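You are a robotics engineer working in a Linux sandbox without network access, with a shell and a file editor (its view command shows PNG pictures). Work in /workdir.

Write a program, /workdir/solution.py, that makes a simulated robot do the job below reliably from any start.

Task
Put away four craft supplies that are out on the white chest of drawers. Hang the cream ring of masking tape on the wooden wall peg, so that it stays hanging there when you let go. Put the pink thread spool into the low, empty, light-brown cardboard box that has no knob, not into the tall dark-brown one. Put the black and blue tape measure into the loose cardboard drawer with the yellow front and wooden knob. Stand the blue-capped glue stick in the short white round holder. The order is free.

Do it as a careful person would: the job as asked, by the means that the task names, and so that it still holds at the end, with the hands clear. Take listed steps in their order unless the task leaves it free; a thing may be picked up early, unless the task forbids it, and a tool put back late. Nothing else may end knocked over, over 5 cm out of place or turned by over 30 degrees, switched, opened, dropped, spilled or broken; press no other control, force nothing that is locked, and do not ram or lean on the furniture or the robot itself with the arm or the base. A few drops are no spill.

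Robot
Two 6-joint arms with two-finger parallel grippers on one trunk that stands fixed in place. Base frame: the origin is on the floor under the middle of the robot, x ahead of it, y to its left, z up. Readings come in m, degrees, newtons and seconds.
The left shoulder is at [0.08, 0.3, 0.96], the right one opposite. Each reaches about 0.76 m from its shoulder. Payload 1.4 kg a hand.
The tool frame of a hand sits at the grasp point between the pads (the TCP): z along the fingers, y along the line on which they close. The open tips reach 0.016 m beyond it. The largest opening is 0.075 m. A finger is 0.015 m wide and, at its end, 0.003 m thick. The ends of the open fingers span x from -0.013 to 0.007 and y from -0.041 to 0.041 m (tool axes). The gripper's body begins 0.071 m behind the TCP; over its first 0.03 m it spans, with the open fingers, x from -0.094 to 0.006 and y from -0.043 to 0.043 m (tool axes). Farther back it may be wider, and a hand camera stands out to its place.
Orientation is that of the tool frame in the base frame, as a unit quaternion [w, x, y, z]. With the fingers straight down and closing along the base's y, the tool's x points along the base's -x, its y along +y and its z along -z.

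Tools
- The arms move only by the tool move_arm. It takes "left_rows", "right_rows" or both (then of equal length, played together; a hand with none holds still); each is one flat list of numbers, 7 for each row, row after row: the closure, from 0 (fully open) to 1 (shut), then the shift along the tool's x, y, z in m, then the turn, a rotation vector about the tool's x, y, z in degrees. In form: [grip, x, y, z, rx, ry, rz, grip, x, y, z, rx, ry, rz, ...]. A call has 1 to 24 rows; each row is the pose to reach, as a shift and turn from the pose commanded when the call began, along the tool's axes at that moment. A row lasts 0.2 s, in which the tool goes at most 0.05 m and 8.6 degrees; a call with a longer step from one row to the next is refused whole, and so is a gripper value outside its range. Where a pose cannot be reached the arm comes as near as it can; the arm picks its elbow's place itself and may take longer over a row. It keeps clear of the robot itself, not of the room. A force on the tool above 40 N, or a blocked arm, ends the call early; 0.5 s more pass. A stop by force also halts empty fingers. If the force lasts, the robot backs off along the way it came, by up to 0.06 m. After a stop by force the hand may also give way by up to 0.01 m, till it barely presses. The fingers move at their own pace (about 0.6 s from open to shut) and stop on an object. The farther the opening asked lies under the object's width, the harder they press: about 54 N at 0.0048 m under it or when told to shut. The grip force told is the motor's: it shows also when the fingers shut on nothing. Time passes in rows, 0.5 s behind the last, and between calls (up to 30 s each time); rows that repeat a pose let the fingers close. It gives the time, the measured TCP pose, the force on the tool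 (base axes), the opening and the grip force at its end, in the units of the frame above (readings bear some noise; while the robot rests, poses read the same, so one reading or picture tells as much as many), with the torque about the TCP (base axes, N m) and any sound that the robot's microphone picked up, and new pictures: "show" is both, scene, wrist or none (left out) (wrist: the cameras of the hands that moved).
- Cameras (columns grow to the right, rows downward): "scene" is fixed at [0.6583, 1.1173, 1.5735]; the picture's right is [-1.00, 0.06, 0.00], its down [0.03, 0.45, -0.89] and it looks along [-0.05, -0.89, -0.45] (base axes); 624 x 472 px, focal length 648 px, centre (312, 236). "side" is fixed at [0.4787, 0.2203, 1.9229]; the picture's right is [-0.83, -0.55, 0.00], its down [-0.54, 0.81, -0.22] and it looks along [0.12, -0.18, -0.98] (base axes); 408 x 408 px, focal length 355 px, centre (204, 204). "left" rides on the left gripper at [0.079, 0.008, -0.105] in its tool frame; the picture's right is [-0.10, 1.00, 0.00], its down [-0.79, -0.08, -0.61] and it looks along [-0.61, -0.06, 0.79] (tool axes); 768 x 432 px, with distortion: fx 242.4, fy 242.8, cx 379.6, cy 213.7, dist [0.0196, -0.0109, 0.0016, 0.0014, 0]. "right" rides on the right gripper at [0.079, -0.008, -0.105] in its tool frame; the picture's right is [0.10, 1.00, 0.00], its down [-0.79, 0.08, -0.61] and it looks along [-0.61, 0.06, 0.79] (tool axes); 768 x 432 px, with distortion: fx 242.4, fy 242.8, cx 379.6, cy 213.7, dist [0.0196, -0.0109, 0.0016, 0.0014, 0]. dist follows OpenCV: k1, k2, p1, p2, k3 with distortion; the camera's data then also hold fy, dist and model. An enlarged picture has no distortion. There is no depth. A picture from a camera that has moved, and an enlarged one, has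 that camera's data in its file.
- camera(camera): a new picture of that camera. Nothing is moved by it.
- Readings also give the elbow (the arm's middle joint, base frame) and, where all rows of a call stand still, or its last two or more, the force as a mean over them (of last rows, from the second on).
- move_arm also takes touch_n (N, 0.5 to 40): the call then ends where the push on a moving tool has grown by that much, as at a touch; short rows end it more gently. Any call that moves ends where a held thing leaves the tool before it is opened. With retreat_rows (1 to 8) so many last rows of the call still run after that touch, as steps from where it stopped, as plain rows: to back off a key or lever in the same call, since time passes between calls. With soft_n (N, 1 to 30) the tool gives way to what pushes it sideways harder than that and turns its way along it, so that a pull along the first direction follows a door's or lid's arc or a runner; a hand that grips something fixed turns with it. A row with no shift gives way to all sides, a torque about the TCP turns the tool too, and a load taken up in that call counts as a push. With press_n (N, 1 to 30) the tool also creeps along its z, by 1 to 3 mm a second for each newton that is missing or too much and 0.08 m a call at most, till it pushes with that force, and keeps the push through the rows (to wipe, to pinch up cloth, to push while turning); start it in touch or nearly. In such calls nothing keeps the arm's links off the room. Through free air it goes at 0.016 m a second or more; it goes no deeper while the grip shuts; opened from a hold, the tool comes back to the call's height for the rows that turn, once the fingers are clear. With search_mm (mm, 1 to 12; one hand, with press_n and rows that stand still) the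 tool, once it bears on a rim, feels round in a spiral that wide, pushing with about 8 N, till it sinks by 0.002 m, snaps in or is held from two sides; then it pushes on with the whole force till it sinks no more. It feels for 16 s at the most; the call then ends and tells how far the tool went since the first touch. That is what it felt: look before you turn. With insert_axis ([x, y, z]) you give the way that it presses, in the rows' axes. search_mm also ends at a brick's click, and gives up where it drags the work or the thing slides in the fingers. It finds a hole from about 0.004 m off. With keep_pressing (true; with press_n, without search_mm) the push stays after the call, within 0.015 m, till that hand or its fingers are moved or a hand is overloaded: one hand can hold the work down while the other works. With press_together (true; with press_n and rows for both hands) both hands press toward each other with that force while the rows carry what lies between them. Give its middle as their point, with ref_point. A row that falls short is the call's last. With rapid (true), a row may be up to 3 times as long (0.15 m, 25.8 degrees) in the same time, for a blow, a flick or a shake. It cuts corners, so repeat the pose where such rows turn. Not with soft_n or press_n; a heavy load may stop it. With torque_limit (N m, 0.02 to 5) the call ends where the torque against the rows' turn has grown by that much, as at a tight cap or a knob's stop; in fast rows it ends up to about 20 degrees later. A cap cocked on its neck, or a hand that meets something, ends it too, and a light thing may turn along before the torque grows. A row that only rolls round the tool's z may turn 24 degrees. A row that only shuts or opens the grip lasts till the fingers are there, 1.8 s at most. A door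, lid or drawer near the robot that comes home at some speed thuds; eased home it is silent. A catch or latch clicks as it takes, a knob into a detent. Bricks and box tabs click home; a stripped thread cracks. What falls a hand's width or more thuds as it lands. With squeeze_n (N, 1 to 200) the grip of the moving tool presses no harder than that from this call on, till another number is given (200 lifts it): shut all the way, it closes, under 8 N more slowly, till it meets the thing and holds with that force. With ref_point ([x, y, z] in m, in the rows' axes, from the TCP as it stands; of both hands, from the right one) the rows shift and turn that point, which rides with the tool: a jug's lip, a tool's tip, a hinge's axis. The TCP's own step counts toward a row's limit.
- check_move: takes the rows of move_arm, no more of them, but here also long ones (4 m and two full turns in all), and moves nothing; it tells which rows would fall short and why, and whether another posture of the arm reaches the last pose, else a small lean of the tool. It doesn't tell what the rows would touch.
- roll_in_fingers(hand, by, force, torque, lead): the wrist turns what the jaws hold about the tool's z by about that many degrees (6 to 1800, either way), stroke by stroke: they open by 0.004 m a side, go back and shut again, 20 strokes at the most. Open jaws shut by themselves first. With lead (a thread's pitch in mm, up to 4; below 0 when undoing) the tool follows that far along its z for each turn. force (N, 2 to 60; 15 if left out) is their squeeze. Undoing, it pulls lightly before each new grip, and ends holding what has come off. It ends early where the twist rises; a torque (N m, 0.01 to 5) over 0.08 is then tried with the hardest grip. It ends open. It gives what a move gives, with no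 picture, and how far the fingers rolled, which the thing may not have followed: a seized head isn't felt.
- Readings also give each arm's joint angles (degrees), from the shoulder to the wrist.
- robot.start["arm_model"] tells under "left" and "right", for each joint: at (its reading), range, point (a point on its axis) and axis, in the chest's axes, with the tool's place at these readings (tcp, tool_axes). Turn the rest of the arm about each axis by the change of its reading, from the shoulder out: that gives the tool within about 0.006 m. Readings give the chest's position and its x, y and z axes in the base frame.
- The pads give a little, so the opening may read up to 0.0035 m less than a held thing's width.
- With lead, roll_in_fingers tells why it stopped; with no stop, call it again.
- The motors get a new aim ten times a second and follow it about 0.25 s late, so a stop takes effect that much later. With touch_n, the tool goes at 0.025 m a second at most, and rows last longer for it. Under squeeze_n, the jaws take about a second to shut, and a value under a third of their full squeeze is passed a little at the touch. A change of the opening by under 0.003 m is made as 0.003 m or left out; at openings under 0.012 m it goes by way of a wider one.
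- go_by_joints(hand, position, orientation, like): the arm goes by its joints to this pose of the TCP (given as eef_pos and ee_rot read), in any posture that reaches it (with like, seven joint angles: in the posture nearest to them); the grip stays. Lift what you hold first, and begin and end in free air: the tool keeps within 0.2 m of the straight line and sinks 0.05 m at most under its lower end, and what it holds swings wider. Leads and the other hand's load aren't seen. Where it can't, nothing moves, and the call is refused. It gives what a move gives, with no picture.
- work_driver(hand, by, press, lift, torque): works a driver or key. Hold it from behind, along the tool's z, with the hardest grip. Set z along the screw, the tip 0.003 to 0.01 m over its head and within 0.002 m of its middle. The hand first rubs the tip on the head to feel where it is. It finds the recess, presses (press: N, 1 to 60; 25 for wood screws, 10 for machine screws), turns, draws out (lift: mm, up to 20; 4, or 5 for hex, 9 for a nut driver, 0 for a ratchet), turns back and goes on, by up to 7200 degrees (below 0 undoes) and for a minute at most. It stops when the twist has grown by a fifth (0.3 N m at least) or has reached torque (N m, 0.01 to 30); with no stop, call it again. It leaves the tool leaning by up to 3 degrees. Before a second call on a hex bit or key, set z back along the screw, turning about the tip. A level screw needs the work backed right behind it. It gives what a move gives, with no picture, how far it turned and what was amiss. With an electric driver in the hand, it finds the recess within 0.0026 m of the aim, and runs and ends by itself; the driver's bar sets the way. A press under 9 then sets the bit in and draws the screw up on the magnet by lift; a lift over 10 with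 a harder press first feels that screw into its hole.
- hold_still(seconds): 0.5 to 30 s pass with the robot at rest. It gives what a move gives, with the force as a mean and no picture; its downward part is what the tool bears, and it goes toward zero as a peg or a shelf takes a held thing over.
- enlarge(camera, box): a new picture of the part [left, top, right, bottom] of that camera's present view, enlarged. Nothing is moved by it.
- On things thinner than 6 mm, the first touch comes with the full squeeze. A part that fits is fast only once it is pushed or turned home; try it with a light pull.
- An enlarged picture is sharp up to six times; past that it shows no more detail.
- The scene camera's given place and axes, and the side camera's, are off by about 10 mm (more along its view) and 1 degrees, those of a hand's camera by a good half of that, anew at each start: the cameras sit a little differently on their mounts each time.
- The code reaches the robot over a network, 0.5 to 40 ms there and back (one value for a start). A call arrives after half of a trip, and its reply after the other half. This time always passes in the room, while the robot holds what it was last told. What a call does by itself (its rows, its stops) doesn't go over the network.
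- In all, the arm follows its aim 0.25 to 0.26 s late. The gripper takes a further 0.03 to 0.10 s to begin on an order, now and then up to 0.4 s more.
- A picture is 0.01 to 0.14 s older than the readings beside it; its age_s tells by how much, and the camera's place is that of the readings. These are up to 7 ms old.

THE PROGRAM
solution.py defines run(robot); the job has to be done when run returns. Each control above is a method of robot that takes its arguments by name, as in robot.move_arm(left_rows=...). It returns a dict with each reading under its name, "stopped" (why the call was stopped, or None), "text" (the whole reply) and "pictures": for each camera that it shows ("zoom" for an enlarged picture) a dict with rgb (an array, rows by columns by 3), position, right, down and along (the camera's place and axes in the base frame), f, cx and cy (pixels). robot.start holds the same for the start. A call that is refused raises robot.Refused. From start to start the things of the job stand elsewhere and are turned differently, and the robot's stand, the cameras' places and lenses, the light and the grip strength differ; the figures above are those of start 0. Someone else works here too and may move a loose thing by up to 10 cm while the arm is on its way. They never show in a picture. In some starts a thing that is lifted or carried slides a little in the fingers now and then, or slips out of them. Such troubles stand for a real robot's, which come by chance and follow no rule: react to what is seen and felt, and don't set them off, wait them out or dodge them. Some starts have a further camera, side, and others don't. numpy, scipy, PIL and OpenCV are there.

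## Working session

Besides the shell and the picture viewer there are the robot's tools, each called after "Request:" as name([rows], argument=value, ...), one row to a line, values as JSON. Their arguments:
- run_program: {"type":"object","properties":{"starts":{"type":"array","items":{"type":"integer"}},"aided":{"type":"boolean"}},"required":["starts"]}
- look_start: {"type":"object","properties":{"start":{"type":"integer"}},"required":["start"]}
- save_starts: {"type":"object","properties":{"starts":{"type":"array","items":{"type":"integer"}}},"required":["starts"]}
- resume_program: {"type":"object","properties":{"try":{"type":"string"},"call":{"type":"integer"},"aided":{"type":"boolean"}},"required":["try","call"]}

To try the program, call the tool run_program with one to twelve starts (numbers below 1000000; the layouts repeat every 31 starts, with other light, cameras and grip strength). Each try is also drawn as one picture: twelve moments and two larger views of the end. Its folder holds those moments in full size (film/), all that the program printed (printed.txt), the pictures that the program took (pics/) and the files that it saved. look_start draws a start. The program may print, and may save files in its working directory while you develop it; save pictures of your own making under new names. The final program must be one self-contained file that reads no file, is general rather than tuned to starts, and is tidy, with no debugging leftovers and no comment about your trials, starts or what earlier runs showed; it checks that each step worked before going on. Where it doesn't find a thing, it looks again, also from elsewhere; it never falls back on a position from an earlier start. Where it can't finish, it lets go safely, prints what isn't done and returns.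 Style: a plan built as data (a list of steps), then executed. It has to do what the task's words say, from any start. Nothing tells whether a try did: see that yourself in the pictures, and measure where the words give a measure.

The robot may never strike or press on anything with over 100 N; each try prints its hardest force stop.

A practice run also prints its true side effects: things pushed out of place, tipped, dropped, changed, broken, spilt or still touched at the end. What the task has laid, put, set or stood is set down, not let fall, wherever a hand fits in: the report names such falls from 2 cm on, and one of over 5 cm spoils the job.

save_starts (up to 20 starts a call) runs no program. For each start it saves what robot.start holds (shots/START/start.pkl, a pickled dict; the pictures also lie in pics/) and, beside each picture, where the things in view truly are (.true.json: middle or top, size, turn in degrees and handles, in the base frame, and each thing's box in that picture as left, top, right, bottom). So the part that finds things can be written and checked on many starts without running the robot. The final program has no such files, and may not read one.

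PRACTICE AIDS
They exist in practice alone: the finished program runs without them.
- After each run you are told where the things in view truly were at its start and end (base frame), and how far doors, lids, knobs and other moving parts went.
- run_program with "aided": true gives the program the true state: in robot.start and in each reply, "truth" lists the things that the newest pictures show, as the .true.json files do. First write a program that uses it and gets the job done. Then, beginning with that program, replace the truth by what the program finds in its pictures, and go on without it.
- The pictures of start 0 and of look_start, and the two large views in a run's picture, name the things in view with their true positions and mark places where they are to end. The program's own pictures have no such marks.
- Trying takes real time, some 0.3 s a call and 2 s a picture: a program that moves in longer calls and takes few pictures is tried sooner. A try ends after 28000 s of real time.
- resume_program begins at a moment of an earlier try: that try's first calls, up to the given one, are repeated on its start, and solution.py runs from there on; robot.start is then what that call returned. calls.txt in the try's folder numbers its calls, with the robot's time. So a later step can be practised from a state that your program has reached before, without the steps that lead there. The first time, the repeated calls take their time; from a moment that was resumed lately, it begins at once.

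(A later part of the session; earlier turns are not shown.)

```bash
cd /workdir; wc -l src/*; grep -v '^\[...\]   #' runs/007_start9/dev.txt | cut -c1-220 | head -150
```

```text
  213 src/a_geom.py
   78 src/b_cat.py
  197 src/c_pic.py
   60 src/d_arm.py
  201 src/e_world.py
  129 src/f_find.py
  291 src/g_plan.py
   23 src/h_steps.py
  274 src/i_work.py
 1466 total
[  0]    off [-0.9 -0.5 -5.8] [ 0.   1.  -0.1]
[  0]    off [-0.5 -0.1 -4. ] [0.  0.8 0.1]
[  7]    put tumbler [375.9 -80.8  65. ] tilt 0 ()
[  7]    put glue [  51.7 -300.2   48.8] tilt 0 ()
[  7]    put ring [215.7 -69.5  12.5] tilt 0 ()
[  7]    put measure [ 72.2 -50.5  33.2] tilt 0 ()
[  7]    put peg [441.8  78.6 268.2] tilt 0 ()
[ 14]    put box [ 252.  -349.1   25. ] tilt 0 ()
[ 14]    put drawer [  73.5 -158.2   27.5] tilt 0 ()
[ 14]    put tall box [ 406.2 -332.    54. ] tilt 0 ()
[ 14]    put holder [ 108.1 -390.6   47.5] tilt 0 ()
[ 14]    put stamp [ 240.  -749.    39.5] tilt 0 ()
[ 14]    put spool [ 154.9 -250.7   20. ] tilt 0 ()
[ 16] BEARINGS missing set() spool[ 153.9 -250.1   -0. ] glue[  52.4 -299.3    0.1] measure[ 71.5 -49.8   0.3] ring[212.1 -69.4   0.1] tumbler[370.9 -79.2   0.5] holder[ 111.5 -389.     0. ] tall box[ 401.1 -329.     0.2
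[ 19] PLAN measure left 0.8 [ 3.8  0.  48. ] pitch -29 gap 17 lean 0 [ 1.1 -0.7  0.   0. ]
[ 19] PLAN measure left 631.2
[ 22] PLAN measure right 1.4 [ 4.4  0.  47.7] pitch -46 gap 16 lean 0 [2.8 2.5 0.  0. ]
[ 22] PLAN measure right 630.0
[ 22] ROUTE left room 30
[ 24]    put measure [ 69.8 -49.8  33.2] tilt 0 ()
[ 24] LOOK #20 spo 0.4/0.40 glu 0.6/0.23 mea 0.8/0.30 rin 0.8/0.35 tum 0.8/0.42 hol 0.3/0.44 dra 0.7/0.50 box 0.6/0.56
[ 24]    off [1.3 2.  1. ] [-0.   0.5  0.8]
[ 24]    off [-0.  -0.1 -2.1] [-0.   0.1 -0.3]
[ 26]    put measure [ 64.7 -49.4  33.2] tilt 0 ()
[ 26] LOOK #25 spo 0.4/0.35 mea 0.8/0.22(-7 0 0|0/1) rin 0.8/0.31 tum 0.4/0.41 dra 0.7/0.50 box 0.5/0.54
[ 26]    off [ 0.1  0.4 -1.6] [ 0.1 -0.1 -0.3]
[ 27] LOOK #29 mea 0.7/0.28(-4 -0 0|0/1) rin 0.5/0.13 dra 0.6/0.52 box 0.4/0.56
[ 27]    off [ 0.3  0.3 -0. ] [0.  0.2 0.3]
[ 27]    put measure [ 7.8  0.  13.8] tilt 151 ('left',)
[ 27]    off [-2.9  1.8 -0.5] [0.2 0.7 0.2]
[ 27] LOOK #35 spo 0.4/0.41 glu 0.6/0.25 *mea 0.7/0.35(-3 -0 2|2/1) tum 0.5/0.35 hol 0.3/0.41 tal 0.4/0.50 dra 0.8/0.49 box 0.6/0.52
[ 28] REPLAN measure 0.8 lean 0 [-0. -0.  0.  0.]
[ 28] ROUTE left room 26
[ 29] LOOK #37 spo 0.7/0.24 glu 0.7/0.38 *mea 0.7/0.30(-2 0 2|2/3) rin 0.8/0.21 hol 0.7/0.54 dra 0.3/0.34 box 0.7/0.52 sta 0.4/0.28
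[ 29]    off [ 0.5  0.2 -3.4] [0.2 0.1 0.2]
[ 30] LOOK #41 spo 0.7/0.33 glu 0.9/0.38 *mea 0.7/0.23(-2 -0 2|0/1) rin 0.8/0.27 hol 0.6/0.56 dra 0.5/0.38 box 0.7/0.53
[ 30]    off [-0.1  0.1 -0.8] [0.2 0.4 0.2]
[ 31] LOOK #43 spo 0.7/0.35 glu 0.9/0.36 *mea 0.7/0.28(-2 0 2|0/1) rin 0.7/0.33 hol 0.5/0.52 dra 0.6/0.27 box 0.6/0.55
[ 31]    off [-0.6 -0.2 -0.9] [ 0.  -0.  -0.1]
[ 32] LOOK #47 spo 0.7/0.40 glu 0.8/0.34 *mea 0.5/0.28(-3 0 1|0/1) rin 0.6/0.40 hol 0.5/0.45 dra 0.6/0.27 box 0.5/0.60
[ 32]    off [ 1.6 -0.2  2.8] [-0.1 -0.3 -0.1]
[ 32]    put measure [  83.5 -159.1   38.9] tilt 0 ()
[ 32]    off [ 0.2  0.9 -7.4] [0.3 0.3 0.2]
[ 33] LOOK #53 spo 0.7/0.30 glu 0.9/0.38 mea 0.6/0.27(-2 0 3|1/1) rin 0.8/0.25 hol 0.7/0.50 dra 0.6/0.28 box 0.7/0.54
[ 36] PLAN glue left 5.6 [ 0.   0.  81.3] pitch -62 gap 15 lean 0 [  3.5  -4.6  15.1 218.2]
[ 40] PLAN glue right 1.5 [ 0.  0. 87.] pitch -29 gap 14 lean 0 [ 4.  -0.2  0.   0. ]
[ 40] ROUTE left room 30
[ 40] ROUTE right room 30
[ 41] LOOK #56 spo 0.7/0.18 glu 0.9/0.32 mea 0.5/0.38 rin 0.7/0.43 tum 0.4/0.51 hol 0.7/0.46 tal 0.5/0.37 dra 0.6/0.45 box 0.6/0.61 sta 1.0/0.16 peg 1.0/0.42
[ 41]    off [-0.8 -3.1  3. ] [0.6 0.2 0.3]
[ 41]    off [ 0.8  0.1 -1.4] [ 0.   0.  -0.1]
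[ 42] LOOK #60 spo 0.7/0.17 glu 0.9/0.30 mea 0.5/0.42 rin 0.6/0.44 tum 0.5/0.53 hol 0.6/0.48 tal 0.5/0.43 dra 0.7/0.41 box 0.4/0.62 sta 1.0/0.16 peg 1.0/0.46
[ 42]    off [-1.2 -0.1 -2.9] [-0.4  0.3 -0.1]
[ 44] LOOK #64 spo 0.5/0.09 glu 0.9/0.24 mea 0.4/0.43 rin 0.4/0.40 tum 0.5/0.51 hol 0.5/0.41 dra 0.6/0.50 sta 1.0/0.15 peg 0.6/0.47
[ 44]    off [ 0.2  0.6 -1.6] [-0.2 -0.   0.1]
[ 44]    put glue [15.1  0.1 34.8] tilt 150 ('right',)
[ 44]    off [ 0.5 -2.5 -8.2] [-0.8  1.  -0.2]
[ 45] LOOK #68 spo 0.7/0.18 *glu 0.9/0.17(-1 -0 0|1/1) mea 0.5/0.38 rin 0.7/0.42 tum 0.8/0.56 hol 0.8/0.51 dra 0.6/0.45 sta 1.0/0.16 peg 0.9/0.47
[ 47] REPLAN glue 1.4 lean 0 [ 3.6 -0.4  0.   0. ]
[ 47] ROUTE right room 30
[ 49] LOOK #70 spo 0.6/0.22 *glu 0.9/0.34(0 -1 -0|3/3) rin 0.8/0.47 tum 0.8/0.54 hol 0.5/0.20 box 0.5/0.47 sta 1.0/0.18 peg 1.0/0.45
[ 49]    off [ 0.8 -0.6 -1.2] [ 0.1  0.1 -0.1]
[ 50] LOOK #73 spo 0.7/0.25 *glu 0.9/0.39(-0 -1 0|2/3) rin 0.7/0.46 tum 0.8/0.55 hol 0.6/0.15 box 0.5/0.42 sta 1.0/0.20 peg 0.8/0.45
[ 50]    off [ 0.6 -0.8 -0.6] [-0.3 -0.  -0.1]
[ 51]    put glue [ 8.1 -0.5 35.6] tilt 171 ('right',)
[ 52] LOOK #76 spo 0.7/0.25 *glu 0.8/0.16(6 -2 2|19/3) rin 0.6/0.43 tum 0.8/0.58 hol 0.6/0.08 box 0.4/0.54 sta 1.0/0.18 peg 0.8/0.43
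[ 52] SETBACK the glue is not where it was
[ 52]    off [-2.4 -1.   5.6] [ 0.1 -0.9 -0.1]
[ 53]    put glue [12.1  0.9 43. ] tilt 148 ('right',)
[ 53] LOOK #78 spo 0.7/0.24 *glu 0.9/0.34(7 -1 -6|5/3) rin 0.8/0.45 tum 0.8/0.56 hol 0.6/0.15 tal 0.3/0.41 box 0.5/0.43 sta 1.0/0.17 peg 0.9/0.45
[ 55] REPLAN glue 1.4 lean 0 [ 8.9 -0.6  0.  34.7]
[ 55] ROUTE right room 30
[ 56] LOOK #80 spo 0.7/0.25 *glu 0.9/0.34(6 -0 -6|2/1) rin 0.7/0.46 tum 0.8/0.56 hol 0.6/0.19 tal 0.3/0.46 box 0.5/0.42 sta 1.0/0.18 peg 1.0/0.42
[ 56]    off [-0.6  0.3  0.9] [ 0.1 -0.1  0. ]
[ 58] LOOK #83 spo 0.7/0.23 *glu 0.9/0.33(5 -1 -5|2/1) rin 0.7/0.45 tum 0.8/0.56 hol 0.6/0.20 box 0.5/0.51 sta 1.0/0.20 peg 0.9/0.43
[ 58]    off [ 0.7 -0.3 -1.5] [-0.   0.1 -0. ]
[ 59] LOOK #86 spo 0.7/0.26 *glu 0.9/0.14(5 -1 -4|2/1) rin 0.5/0.42 tum 0.8/0.60 hol 0.6/0.13 box 0.4/0.54 sta 1.0/0.19 peg 0.8/0.45
[ 59]    off [ 0.  -0.  -1.5] [ 0.1  0.  -0.1]
[ 61] LOOK #90 spo 0.7/0.34 *glu 0.9/0.03(4 -1 -4|2/1) rin 0.4/0.41 tum 0.7/0.58 !hol 0.7/0.06 box 0.4/0.25 sta 1.0/0.14 peg 0.6/0.37
[ 61] SETBACK the holder is not where it was
[ 61]    off [ 0.1 -1.1 -3.5] [-0.1  0.5 -0.3]
[ 61] ROUTE right room 30
[ 61] ROUTE left room 30
[ 62] LOOK #94 spo 0.6/0.25 *glu 0.2/0.00(5 1 -3|3/3) mea 0.5/0.08 rin 0.9/0.37 tum 0.8/0.38 hol 0.8/0.33 dra 0.7/0.37 box 0.8/0.51 sta 1.0/0.17
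[ 63] LOOK #95 spo 0.7/0.30 *glu 0.9/0.24(5 -0 -4|4/3) mea 0.4/0.31 rin 0.6/0.42 tum 0.8/0.57 hol 0.6/0.34 dra 0.7/0.50 box 0.3/0.43 sta 0.9/0.24 peg 1.0/0.41
[ 64] REPLAN glue 1.3 lean 0 [6.8 0.2 0.  0. ]
[ 64] ROUTE left room 30
[ 64] ROUTE right room 30
[ 65] LOOK #98 spo 0.7/0.24 *glu 0.9/0.36(4 0 -4|2/2) mea 0.3/0.40 rin 0.8/0.46 tum 0.8/0.59 hol 0.6/0.14 box 0.5/0.43 sta 1.0/0.21 peg 1.0/0.43
[ 65]    off [ 1.   0.2 -3.4] [-0.1  0.3 -0.3]
[ 67] LOOK #102 spo 0.7/0.25 *glu 0.9/0.35(3 -0 -3|2/2) rin 0.8/0.45 tum 0.8/0.59 hol 0.6/0.15 box 0.4/0.47 sta 1.0/0.20 peg 1.0/0.44
[ 67]    off [ 0.3 -0.1 -1.7] [-0.3  0.5 -0.2]
[ 68]    put glue [ 4.   0.7 50.2] tilt 164 ('right',)
[ 68] LOOK #104 spo 0.7/0.29 *glu 0.8/0.16(17 -0 -8|12/2) rin 0.7/0.45 tum 0.8/0.60 hol 0.6/0.08 box 0.3/0.52 sta 1.0/0.19 peg 1.0/0.44
[ 68] SETBACK the glue is not where it was
[ 68]    off [-3.  -0.9  2.6] [ 0.2 -0.7  0.1]
[ 69]    put glue [ 6.3  2.7 59.7] tilt 143 ('right',)
[ 70] LOOK #106 spo 0.7/0.24 *glu 0.9/0.31(20 2 -18|8/1) rin 0.8/0.47 tum 0.8/0.60 hol 0.6/0.15 box 0.5/0.31 sta 1.0/0.20 peg 1.0/0.44
[ 71] REPLAN glue 2.9 lean 0 [13.2  2.   0.   0. ]
[ 71] ROUTE right room 30
[ 73] LOOK #108 spo 0.7/0.23 *glu 0.9/0.30(21 1 -16|1/6) rin 0.8/0.47 tum 0.8/0.58 hol 0.5/0.28 box 0.5/0.43 sta 1.0/0.20 peg 1.0/0.43
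[ 73]    off [ 0.7  0.3 -0.9] [-0.   0.  -0.2]
[ 74] LOOK #111 spo 0.7/0.27 *glu 0.9/0.31(22 1 -16|2/6) rin 0.8/0.47 tum 0.8/0.59 hol 0.5/0.23 box 0.4/0.58 sta 1.0/0.21 peg 1.0/0.44
[ 74]    off [-0.4  0.3  1.1] [ 0.  -0.1 -0.4]
[ 75] LOOK #113 spo 0.7/0.28 *glu 0.8/0.15(22 2 -16|1/6) rin 0.7/0.48 tum 0.8/0.58 hol 0.6/0.14 box 0.4/0.53 sta 1.0/0.20 peg 1.0/0.44
[ 75]    off [ 0.4 -0.9  0.5] [ 0.1 -0.5 -0.1]
[ 77] LOOK #116 spo 0.7/0.32 *glu 0.5/0.04(22 2 -15|1/7) rin 0.6/0.48 tum 0.7/0.60 hol 0.6/0.08 sta 1.0/0.16 peg 1.0/0.44
[ 77]    off [ 0.1 -0.1  1.3] [-0.1 -0.1  0.1]
[ 77]    put glue [ 125.6 -387.3   53.1] tilt 1 ()
[ 77]    off [-0.3 -0.5 -1.8] [-0.  -0.2  0.1]
[ 78] LOOK #120 spo 0.6/0.25 glu 0.6/0.01(14 0 1|2/0) rin 0.8/0.48 tum 0.8/0.58 hol 0.5/0.13 tal 0.5/0.43 box 0.7/0.61 sta 0.9/0.22 peg 1.0/0.45
[ 78] SETBACK the glue does not show at the holder
[ 78] ROUTE right room 30
[ 78] ROUTE left room 30
[ 80] LOOK #123 spo 0.5/0.33 mea 0.5/0.08 rin 0.9/0.37 tum 0.8/0.41 hol 0.8/0.15 dra 0.7/0.32 box 0.8/0.50 sta 1.0/0.15
[ 80]    put glue [ 246.2 -548.3   12. ] tilt 90 ()
[ 80] PLAN glue left 939.8
[ 80] PLAN glue right 85.0
[ 80] SETBACK there is no way to take the glue to the holder
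[ 80] PLAN glue left 941.0
[ 81] PLAN glue right 79.5
[ 81] SETBACK there is no way to take the glue to the holder
[ 81] PLAN glue left 940.3
[ 81] PLAN glue right 89.6
[ 81] SETBACK there is no way to take the glue to the holder
[ 83] PLAN spool left 12.4 [ 0.  0. 28.] pitch -43 gap 4 lean 25 [13.3  0.1 25.2  0. ]
[ 86] PLAN spool right 2.5 [ 0.   0.  27.5] pitch -42 gap 16 lean 1 [  0.4  -6.5   0.  654.5]
[ 86] ROUTE left room 30
[ 86] ROUTE right room 30
[ 87] LOOK #126 spo 0.8/0.25 mea 0.4/0.44 rin 0.6/0.54 tum 0.8/0.65 tal 0.3/0.68 dra 0.5/0.37 box 0.4/0.63
[ 87]    off [-1.3  0.2 -1.4] [ 0.   0.2 -0.3]
[ 87]    off [-1.9  0.3 -2.9] [-0.3  0.3  0.4]
[ 88]    put spool [ 246.9 -245.4   15. ] tilt 90 ()
[ 88] LOOK #132 spo 0.7/0.21(-0 7 -5|90/0) mea 0.4/0.40 tum 0.6/0.59 dra 0.5/0.48 box 0.4/0.67
[ 88] SETBACK the spool is not where it was
[ 88]    off [-0.3 -0.2 -0.6] [ 0.   0.4 -0.2]
[ 89] PLAN spool left 116.2
[ 89] PLAN spool right 112.5
[ 89] SETBACK there is no way to take the spool to the box
[ 89] PLAN spool left 115.7
[ 90] PLAN spool right 107.1
[ 90] SETBACK there is no way to take the spool to the box
[ 90] PLAN spool left 114.7
[ 91] PLAN spool right 117.5
[ 91] SETBACK there is no way to take the spool to the box
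[ 91] PLAN spool left 115.3
[ 92] PLAN spool right 114.8
[ 92] SETBACK there is no way to take the spool to the box
[ 92] PLAN spool left 116.0
[ 93] PLAN spool right 112.3
```

View /workdir/runs/007_start9/film.png

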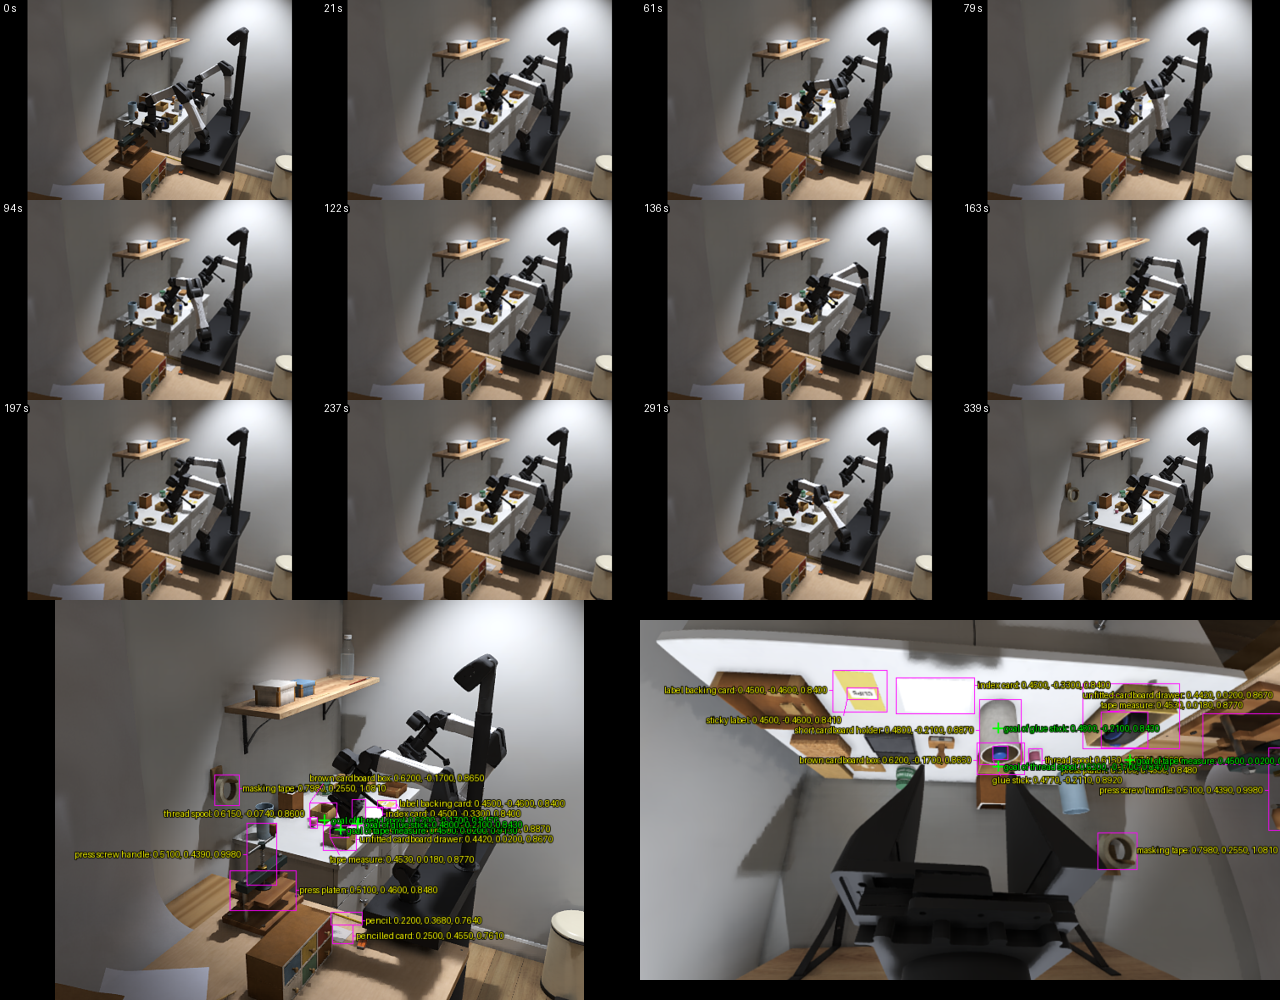

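```bash
cd /workdir && ls && wc -l src/*.py dev/*.py && cat build.sh && cat src/a_geom.py src/b_cat.py
```

```text
build.sh
dev
pics
runs
shots
solution.py
src
start0
view
   213 src/a_geom.py
    78 src/b_cat.py
   197 src/c_pic.py
    60 src/d_arm.py
   201 src/e_world.py
   129 src/f_find.py
   291 src/g_plan.py
    23 src/h_steps.py
   274 src/i_work.py
    11 dev/armerr.py
    38 dev/armerr2.py
    26 dev/crop.py
    20 dev/e1.py
    22 dev/e2.py
    19 dev/e3.py
    16 dev/e4.py
    61 dev/explib.py
    29 dev/fingers.py
    16 dev/fingers2.py
    37 dev/fitcams.py
    65 dev/hooks.py
    40 dev/kin.py
    31 dev/lib.py
     8 dev/mm.py
    12 dev/mont.py
    30 dev/shapefit.py
    23 dev/shapefit2.py
    15 dev/summ.py
     9 dev/t_arm.py
    32 dev/t_chest.py
     8 dev/t_lock.py
    25 dev/t_peg.py
    20 dev/t_plan.py
    21 dev/t_survey.py
    32 dev/t_world.py
    13 dev/zoomcheck.py
  2145 total
#!/bin/sh
cd /workdir; cat src/[a-z]_*.py > solution.py
[ "$1" = dev ] && cat dev/hooks.py >> solution.py
python -c "compile(open('solution.py').read(),'s','exec')"; wc -l solution.py
"""Put away four craft supplies with a two-armed robot.

Everything is seen through the hand cameras.  Shape models of the chest, the things on it
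and the robot's own fingers are matched to every picture, which tells both where the things
are and where the hand truly is.  Grasps and paths are planned against the same models.
"""
import itertools
from dataclasses import dataclass, field

import cv2
import numpy as np
from scipy import ndimage
from scipy.spatial import ConvexHull
from scipy.spatial.transform import Rotation

MM = 0.001
DEG = np.pi / 180
X, Y, Z = np.eye(3)
HANDS = ('left', 'right')
RANDOM = np.random.default_rng(0)


# ---------------------------------------------------------------------------------------------
# Geometry: poses are 4 x 4 matrices, alone or in stacks
# ---------------------------------------------------------------------------------------------

def pose(place=(0, 0, 0), turn=(0, 0, 0)):
    """The pose at `place`, turned by the rotation vector `turn`."""
    place, turn = np.broadcast_arrays(np.asarray(place, float), np.asarray(turn, float))
    T = np.zeros(place.shape[:-1] + (4, 4))
    T[..., :3, :3] = Rotation.from_rotvec(turn.reshape(-1, 3).copy()).as_matrix().reshape(turn.shape + (3,))
    T[..., :3, 3] = place
    T[..., 3, 3] = 1
    return T


def turned(axis, angle):
    return pose(turn=np.multiply.outer(angle, axis))


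def shifted(T, shift):
    return pose(shift) @ T


def frame(place, *axes):
    T = pose(place)
    T[:3, :3] = Rotation.from_matrix(np.column_stack(axes)).as_matrix()
    return T


def inv(T):
    result = T.copy()
    result[..., :3, :3] = np.swapaxes(T[..., :3, :3], -1, -2)
    result[..., :3, 3:] = -result[..., :3, :3] @ T[..., :3, 3:]
    return result


def apply(T, points):
    return points @ np.swapaxes(T[..., :3, :3], -1, -2) + T[..., None, :3, 3]


def place_of(T):
    return T[..., :3, 3]


def turn_of(T):
    return Rotation.from_matrix(T[..., :3, :3].reshape(-1, 3, 3)).as_rotvec().reshape(place_of(T).shape)


def norm(v):
    return np.linalg.norm(v, axis=-1)


def unit(v):
    return v / np.maximum(norm(v), 1e-12)[..., None]


def dot(a, b):
    return (a * b).sum(-1)


def angle_about(axis, a, b):
    """The turn about `axis` that takes the direction of `a` to that of `b`."""
    return np.arctan2(dot(axis, np.cross(a, b)), dot(a, b) - dot(a, axis) * dot(b, axis))


def evolve(cost, guesses, stages, keep=30, brood=400):
    """Minimises cost(guesses, stage) by breeding from the best guesses, once for each stage."""
    for stage in stages:
        costs = cost(guesses, stage)
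        order = np.argsort(costs)[:keep]
        best = guesses[order]
        spread = RANDOM.normal(size=(brood, len(best))) @ (best - best.mean(0)) / np.sqrt(len(best))
        offspring = RANDOM.choice(best, brood) + spread * RANDOM.uniform(0.1, 1.2, (brood, 1))
        guesses = np.vstack([best, offspring])
    return best[0], costs[order[0]]


# ---------------------------------------------------------------------------------------------
# Shapes: convex parts, which may be hollow
# ---------------------------------------------------------------------------------------------

class Hull:
    """A convex polyhedron with its face planes and sample points along its edges."""

    def __init__(self, corners):
        self.corners = np.asarray(corners, float)
        hull = ConvexHull(self.corners)
        self.planes = np.unique(hull.equations.round(7), axis=0)
        spacing = np.clip(norm(np.ptp(self.corners, axis=0)) / 60, 1.5 * MM, 5 * MM)
        samples = []
        for i, (corner_ids, others) in enumerate(zip(hull.simplices, hull.neighbors)):
            for k, j in enumerate(others):
                n1, n2 = hull.equations[i, :3], hull.equations[j, :3]
                if i < j and n1 @ n2 < 0.9999:
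                    a, b = self.corners[np.delete(corner_ids, k)]
                    count = int(np.ceil(norm(b - a) / spacing))
                    along = unit(b - a)
                    samples += [(a + (b - a) * (s + 0.5) / count, along, n1, n2) for s in range(count)]
        self.edges = np.array(samples)

    def distance(self, points):
        return (points @ self.planes[:, :3].T + self.planes[:, 3]).max(-1)

    def beyond_walls(self, points):
        walls = self.planes[np.abs(self.planes[:, 2]) < 0.01]
        return (points @ walls[:, :3].T + walls[:, 3]).max(-1, initial=-1)

    def span(self, origin, rays):
        """Where rays enter and leave the hull; those that miss it leave before they enter."""
        slope = rays @ self.planes[:, :3].T
        slope[slope == 0] = 1e-12
        t = -(self.planes[:, :3] @ origin + self.planes[:, 3]) / slope
        return np.where(slope < 0, t, 0).max(1), np.where(slope > 0, t, np.inf).min(1)


class Part:
    """A convex piece of one colour, less a convex cavity that is lined with another."""

    def __init__(self, colour, corners, cavity=None, lining=None):
        self.colour, self.lining = colour, lining or colour
        self.outer = Hull(corners)
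        self.cavity = None if cavity is None else Hull(cavity)
        self.low, self.high = self.outer.corners.min(0), self.outer.corners.max(0)
        self.centre = (self.low + self.high) / 2
        self.radius = norm(self.outer.corners - self.centre).max()

    def distance(self, points):
        """Distance of points from the part, negative inside it; a cavity's floor is left out."""
        def past_edge(sideways, upward):
            return np.hypot(sideways.clip(0), upward.clip(0)) + np.maximum(sideways, upward).clip(None, 0)
        above, outside = points[:, 2] - self.high[2], self.outer.beyond_walls(points)
        distance = np.maximum(self.outer.distance(points), past_edge(outside, above))
        return np.maximum(distance, past_edge(-self.cavity.beyond_walls(points), above)) if self.cavity else distance

    def hit(self, origin, rays):
        """How far each ray gets (infinite for a miss) and whether it ends on the lining."""
        near, far = self.outer.span(origin, rays)
        lined = np.zeros(len(rays), bool)
        if self.cavity:
            enter, leave = self.cavity.span(origin, rays)
            lined = (enter < leave) & (enter < near + 0.1 * MM) & (leave > near)
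            near = np.where(lined, leave, near)
        return np.where(near < far - 0.1 * MM, near, np.inf), lined

    def outline(self, eye):
        """Edge samples (point, direction) that may show from `eye`: silhouettes and sharp edges."""
        e = self.outer.edges
        sight = eye - e[:, 0]
        front1, front2 = dot(sight, e[:, 2]) > 0, dot(sight, e[:, 3]) > 0
        edges = e[(front1 != front2) | (front1 & (dot(e[:, 2], e[:, 3]) < 0.5))]
        if self.cavity:
            e = self.cavity.edges
            edges = np.concatenate([edges, e[dot(e[:, 2], e[:, 3]) < 0.5]])
        return edges[:, :2]


def prism(outline, bottom, top):
    """Corners, in metres, of an upright prism given in millimetres."""
    return np.array([(x, y, z) for z in (bottom, top) for x, y in outline]) * MM


def circle(diameter, x=0, y=0, sides=32):
    angles = np.arange(sides) * 2 * np.pi / sides
    return np.column_stack([np.cos(angles), np.sin(angles)]) * diameter / 2 + (x, y)


def oblong(length, width, x=0, y=0):
    return np.array([(-1, -1), (1, -1), (1, 1), (-1, 1)]) * (length / 2, width / 2) + (x, y)


def open_box(colour, length, width, height, wall):
    return Part(colour, prism(oblong(length, width), 0, height),
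                prism(oblong(length - 2 * wall, width - 2 * wall), wall, height))


def cup(colour, diameter, height, wall, lining=None, floor=None):
    return Part(colour, prism(circle(diameter), 0, height),
                prism(circle(diameter - 2 * wall), wall if floor is None else floor, height), lining)


def block(colour, x, y, z):
    """A block between the bounds x, y and z, in metres."""
    return Part(colour, list(itertools.product(x, y, z)))


def lathed(colour, *profile, sides=20):
    """A round part whose profile is given as pairs of height and diameter, in millimetres."""
    return Part(colour, [(x * MM, y * MM, z * MM) for z, diameter in profile for x, y in circle(diameter, sides=sides)])


def moved(T, part):
    return Part(part.colour, apply(T, part.outer.corners))


# ---------------------------------------------------------------------------------------------
# What things look like.  Each shape has its origin in the middle of its foot.
# ---------------------------------------------------------------------------------------------

def finger(side):
    """One finger's parts in the tool frame, with the jaws shut."""
    def section(z, back, inner, outer):
        return [(x * MM, side * y * MM, z * MM) for x in (back, 7) for y in (inner, outer)]
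    cuts = [section(16, -6, 0.1, 2.1), section(-12, -30, 0.75, 7), section(-55, -69, 3.9, 25)]
    return [Part('black', cuts[0] + cuts[1]), Part('black', cuts[1] + cuts[2])]


def chest_top():
    """The top of the chest, with the only two edges that stand out sharply: the front and the left."""
    top = block('white', (0, CHEST_DEPTH), (-CHEST_WIDTH, 0), (-0.5 * MM, 0))
    top.outer.edges = top.outer.edges[(top.outer.edges[:, 0, :2] == 0).any(1)]
    return top


def rings(diameter, *heights):
    return np.array([(x, y, z) for z in heights for x, y in circle(diameter, sides=8)]) * MM


def lying(half_width, half_height, axis=Y):
    return pose(Z * half_width * MM, axis * 90 * DEG) @ pose(-Z * half_height * MM)


@dataclass
class Kind:
    parts: list
    mark: str                # its most telling colour
    marks: np.ndarray        # points at which that colour shows from above
    repeats: int = 0         # the turn in degrees after which it looks the same; 0 if it is round
    toppled: tuple = ()      # the poses in which it can rest besides upright

    def __post_init__(self):
        self.corners = np.vstack([part.outer.corners for part in self.parts])
        self.centre = (self.corners.min(0) + self.corners.max(0)) / 2
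        self.skin = thinned(np.vstack([part.outer.edges[:, 0] for part in self.parts]), 8 * MM)


def thinned(points, spacing):
    return points[np.unique((points / spacing).round(), axis=0, return_index=True)[1]]


CHEST_HEIGHT, CHEST_DEPTH, CHEST_WIDTH = 0.84, 0.474, 0.9
MEASURE_OUTLINE = np.vstack([circle(67, 0, 33)[:17], [(-34, 4), (-30, 0), (30, 0), (34, 4)]])
ON_EDGE = turned(X, 90 * DEG)
KINDS = {
    'spool': Kind([lathed('pink', (4, 26.5), (36, 26.5)), lathed('grey', (0, 30), (4, 30)),
                   lathed('grey', (36, 30), (40, 30))],
                  'pink', rings(10, 10, 22), toppled=(lying(15, 20),)),
    'glue': Kind([lathed('blue', (61, 24), (94, 24), (97.5, 18)), lathed('grey', (0, 24), (61, 24))],
                 'blue', rings(12, 70, 88), toppled=(lying(12, 48),)),
    'measure': Kind([Part('black', apply(ON_EDGE, prism(MEASURE_OUTLINE, -15, 15))),
                     Part('blue', apply(ON_EDGE, prism(circle(54, 0, 34, 24), -16, 16)))],
                    'black', rings(40, 30, 55) * (1, 0.3, 1), 180, (lying(16, 33, X),)),
    'ring': Kind([cup('cream', 112, 25, 18, 'tan', floor=0)], 'cream', rings(96, 12, 24)),
    'tumbler': Kind([cup('sky', 70, 130, 3)], 'sky', rings(50, 20, 110)),
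    'holder': Kind([cup('grey', 72, 95, 3, 'tan')], 'tan', rings(48, 95)),
    'tall box': Kind([open_box('brown', 95, 70, 108, 6)], 'brown', rings(55, 15, 60), 180),
    'drawer': Kind([open_box('tan', 104, 77.5, 53.5, 2.5), Part('yellow', prism(oblong(1, 80, 52.5), 0, 55)),
                    moved(pose((0.053, 0, 0.0275), Y * 90 * DEG), lathed('wood', (0, 6), (11, 14), (16, 8), sides=12))],
                   'tan', rings(65, 8, 45), 360),
    'box': Kind([open_box('tan', 100, 80, 50, 2.5)], 'tan', rings(65, 8, 45), 180),
    'stamp': Kind([Part('wood', prism(oblong(60, 24), 2, 22)),
                   lathed('wood', (24, 10), (54, 28), (66, 29), (77, 14), sides=12)], 'wood', rings(14, 20, 62), 180),
    'peg': Kind([Part('wood', prism(oblong(8, 60, 4), -57, 43)),
                 moved(turned(Y, -90 * DEG), lathed('wood', (0, 12), (86, 12), sides=16))],
                'wood', apply(turned(Y, 90 * DEG), rings(50, 0)) * (1, 1, 1.6)),
}
FINGERS = {'finger+': 1, 'finger-': -1}
SHAPES = {name: kind.parts for name, kind in KINDS.items()}
SHAPES.update({name: finger(side) for name, side in FINGERS.items()})
SHAPES['palm'] = [block('black', (-0.095, 0.007), (-0.045, 0.045), (-0.095, -0.058))]
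SHAPES['chest'] = [chest_top()]
```

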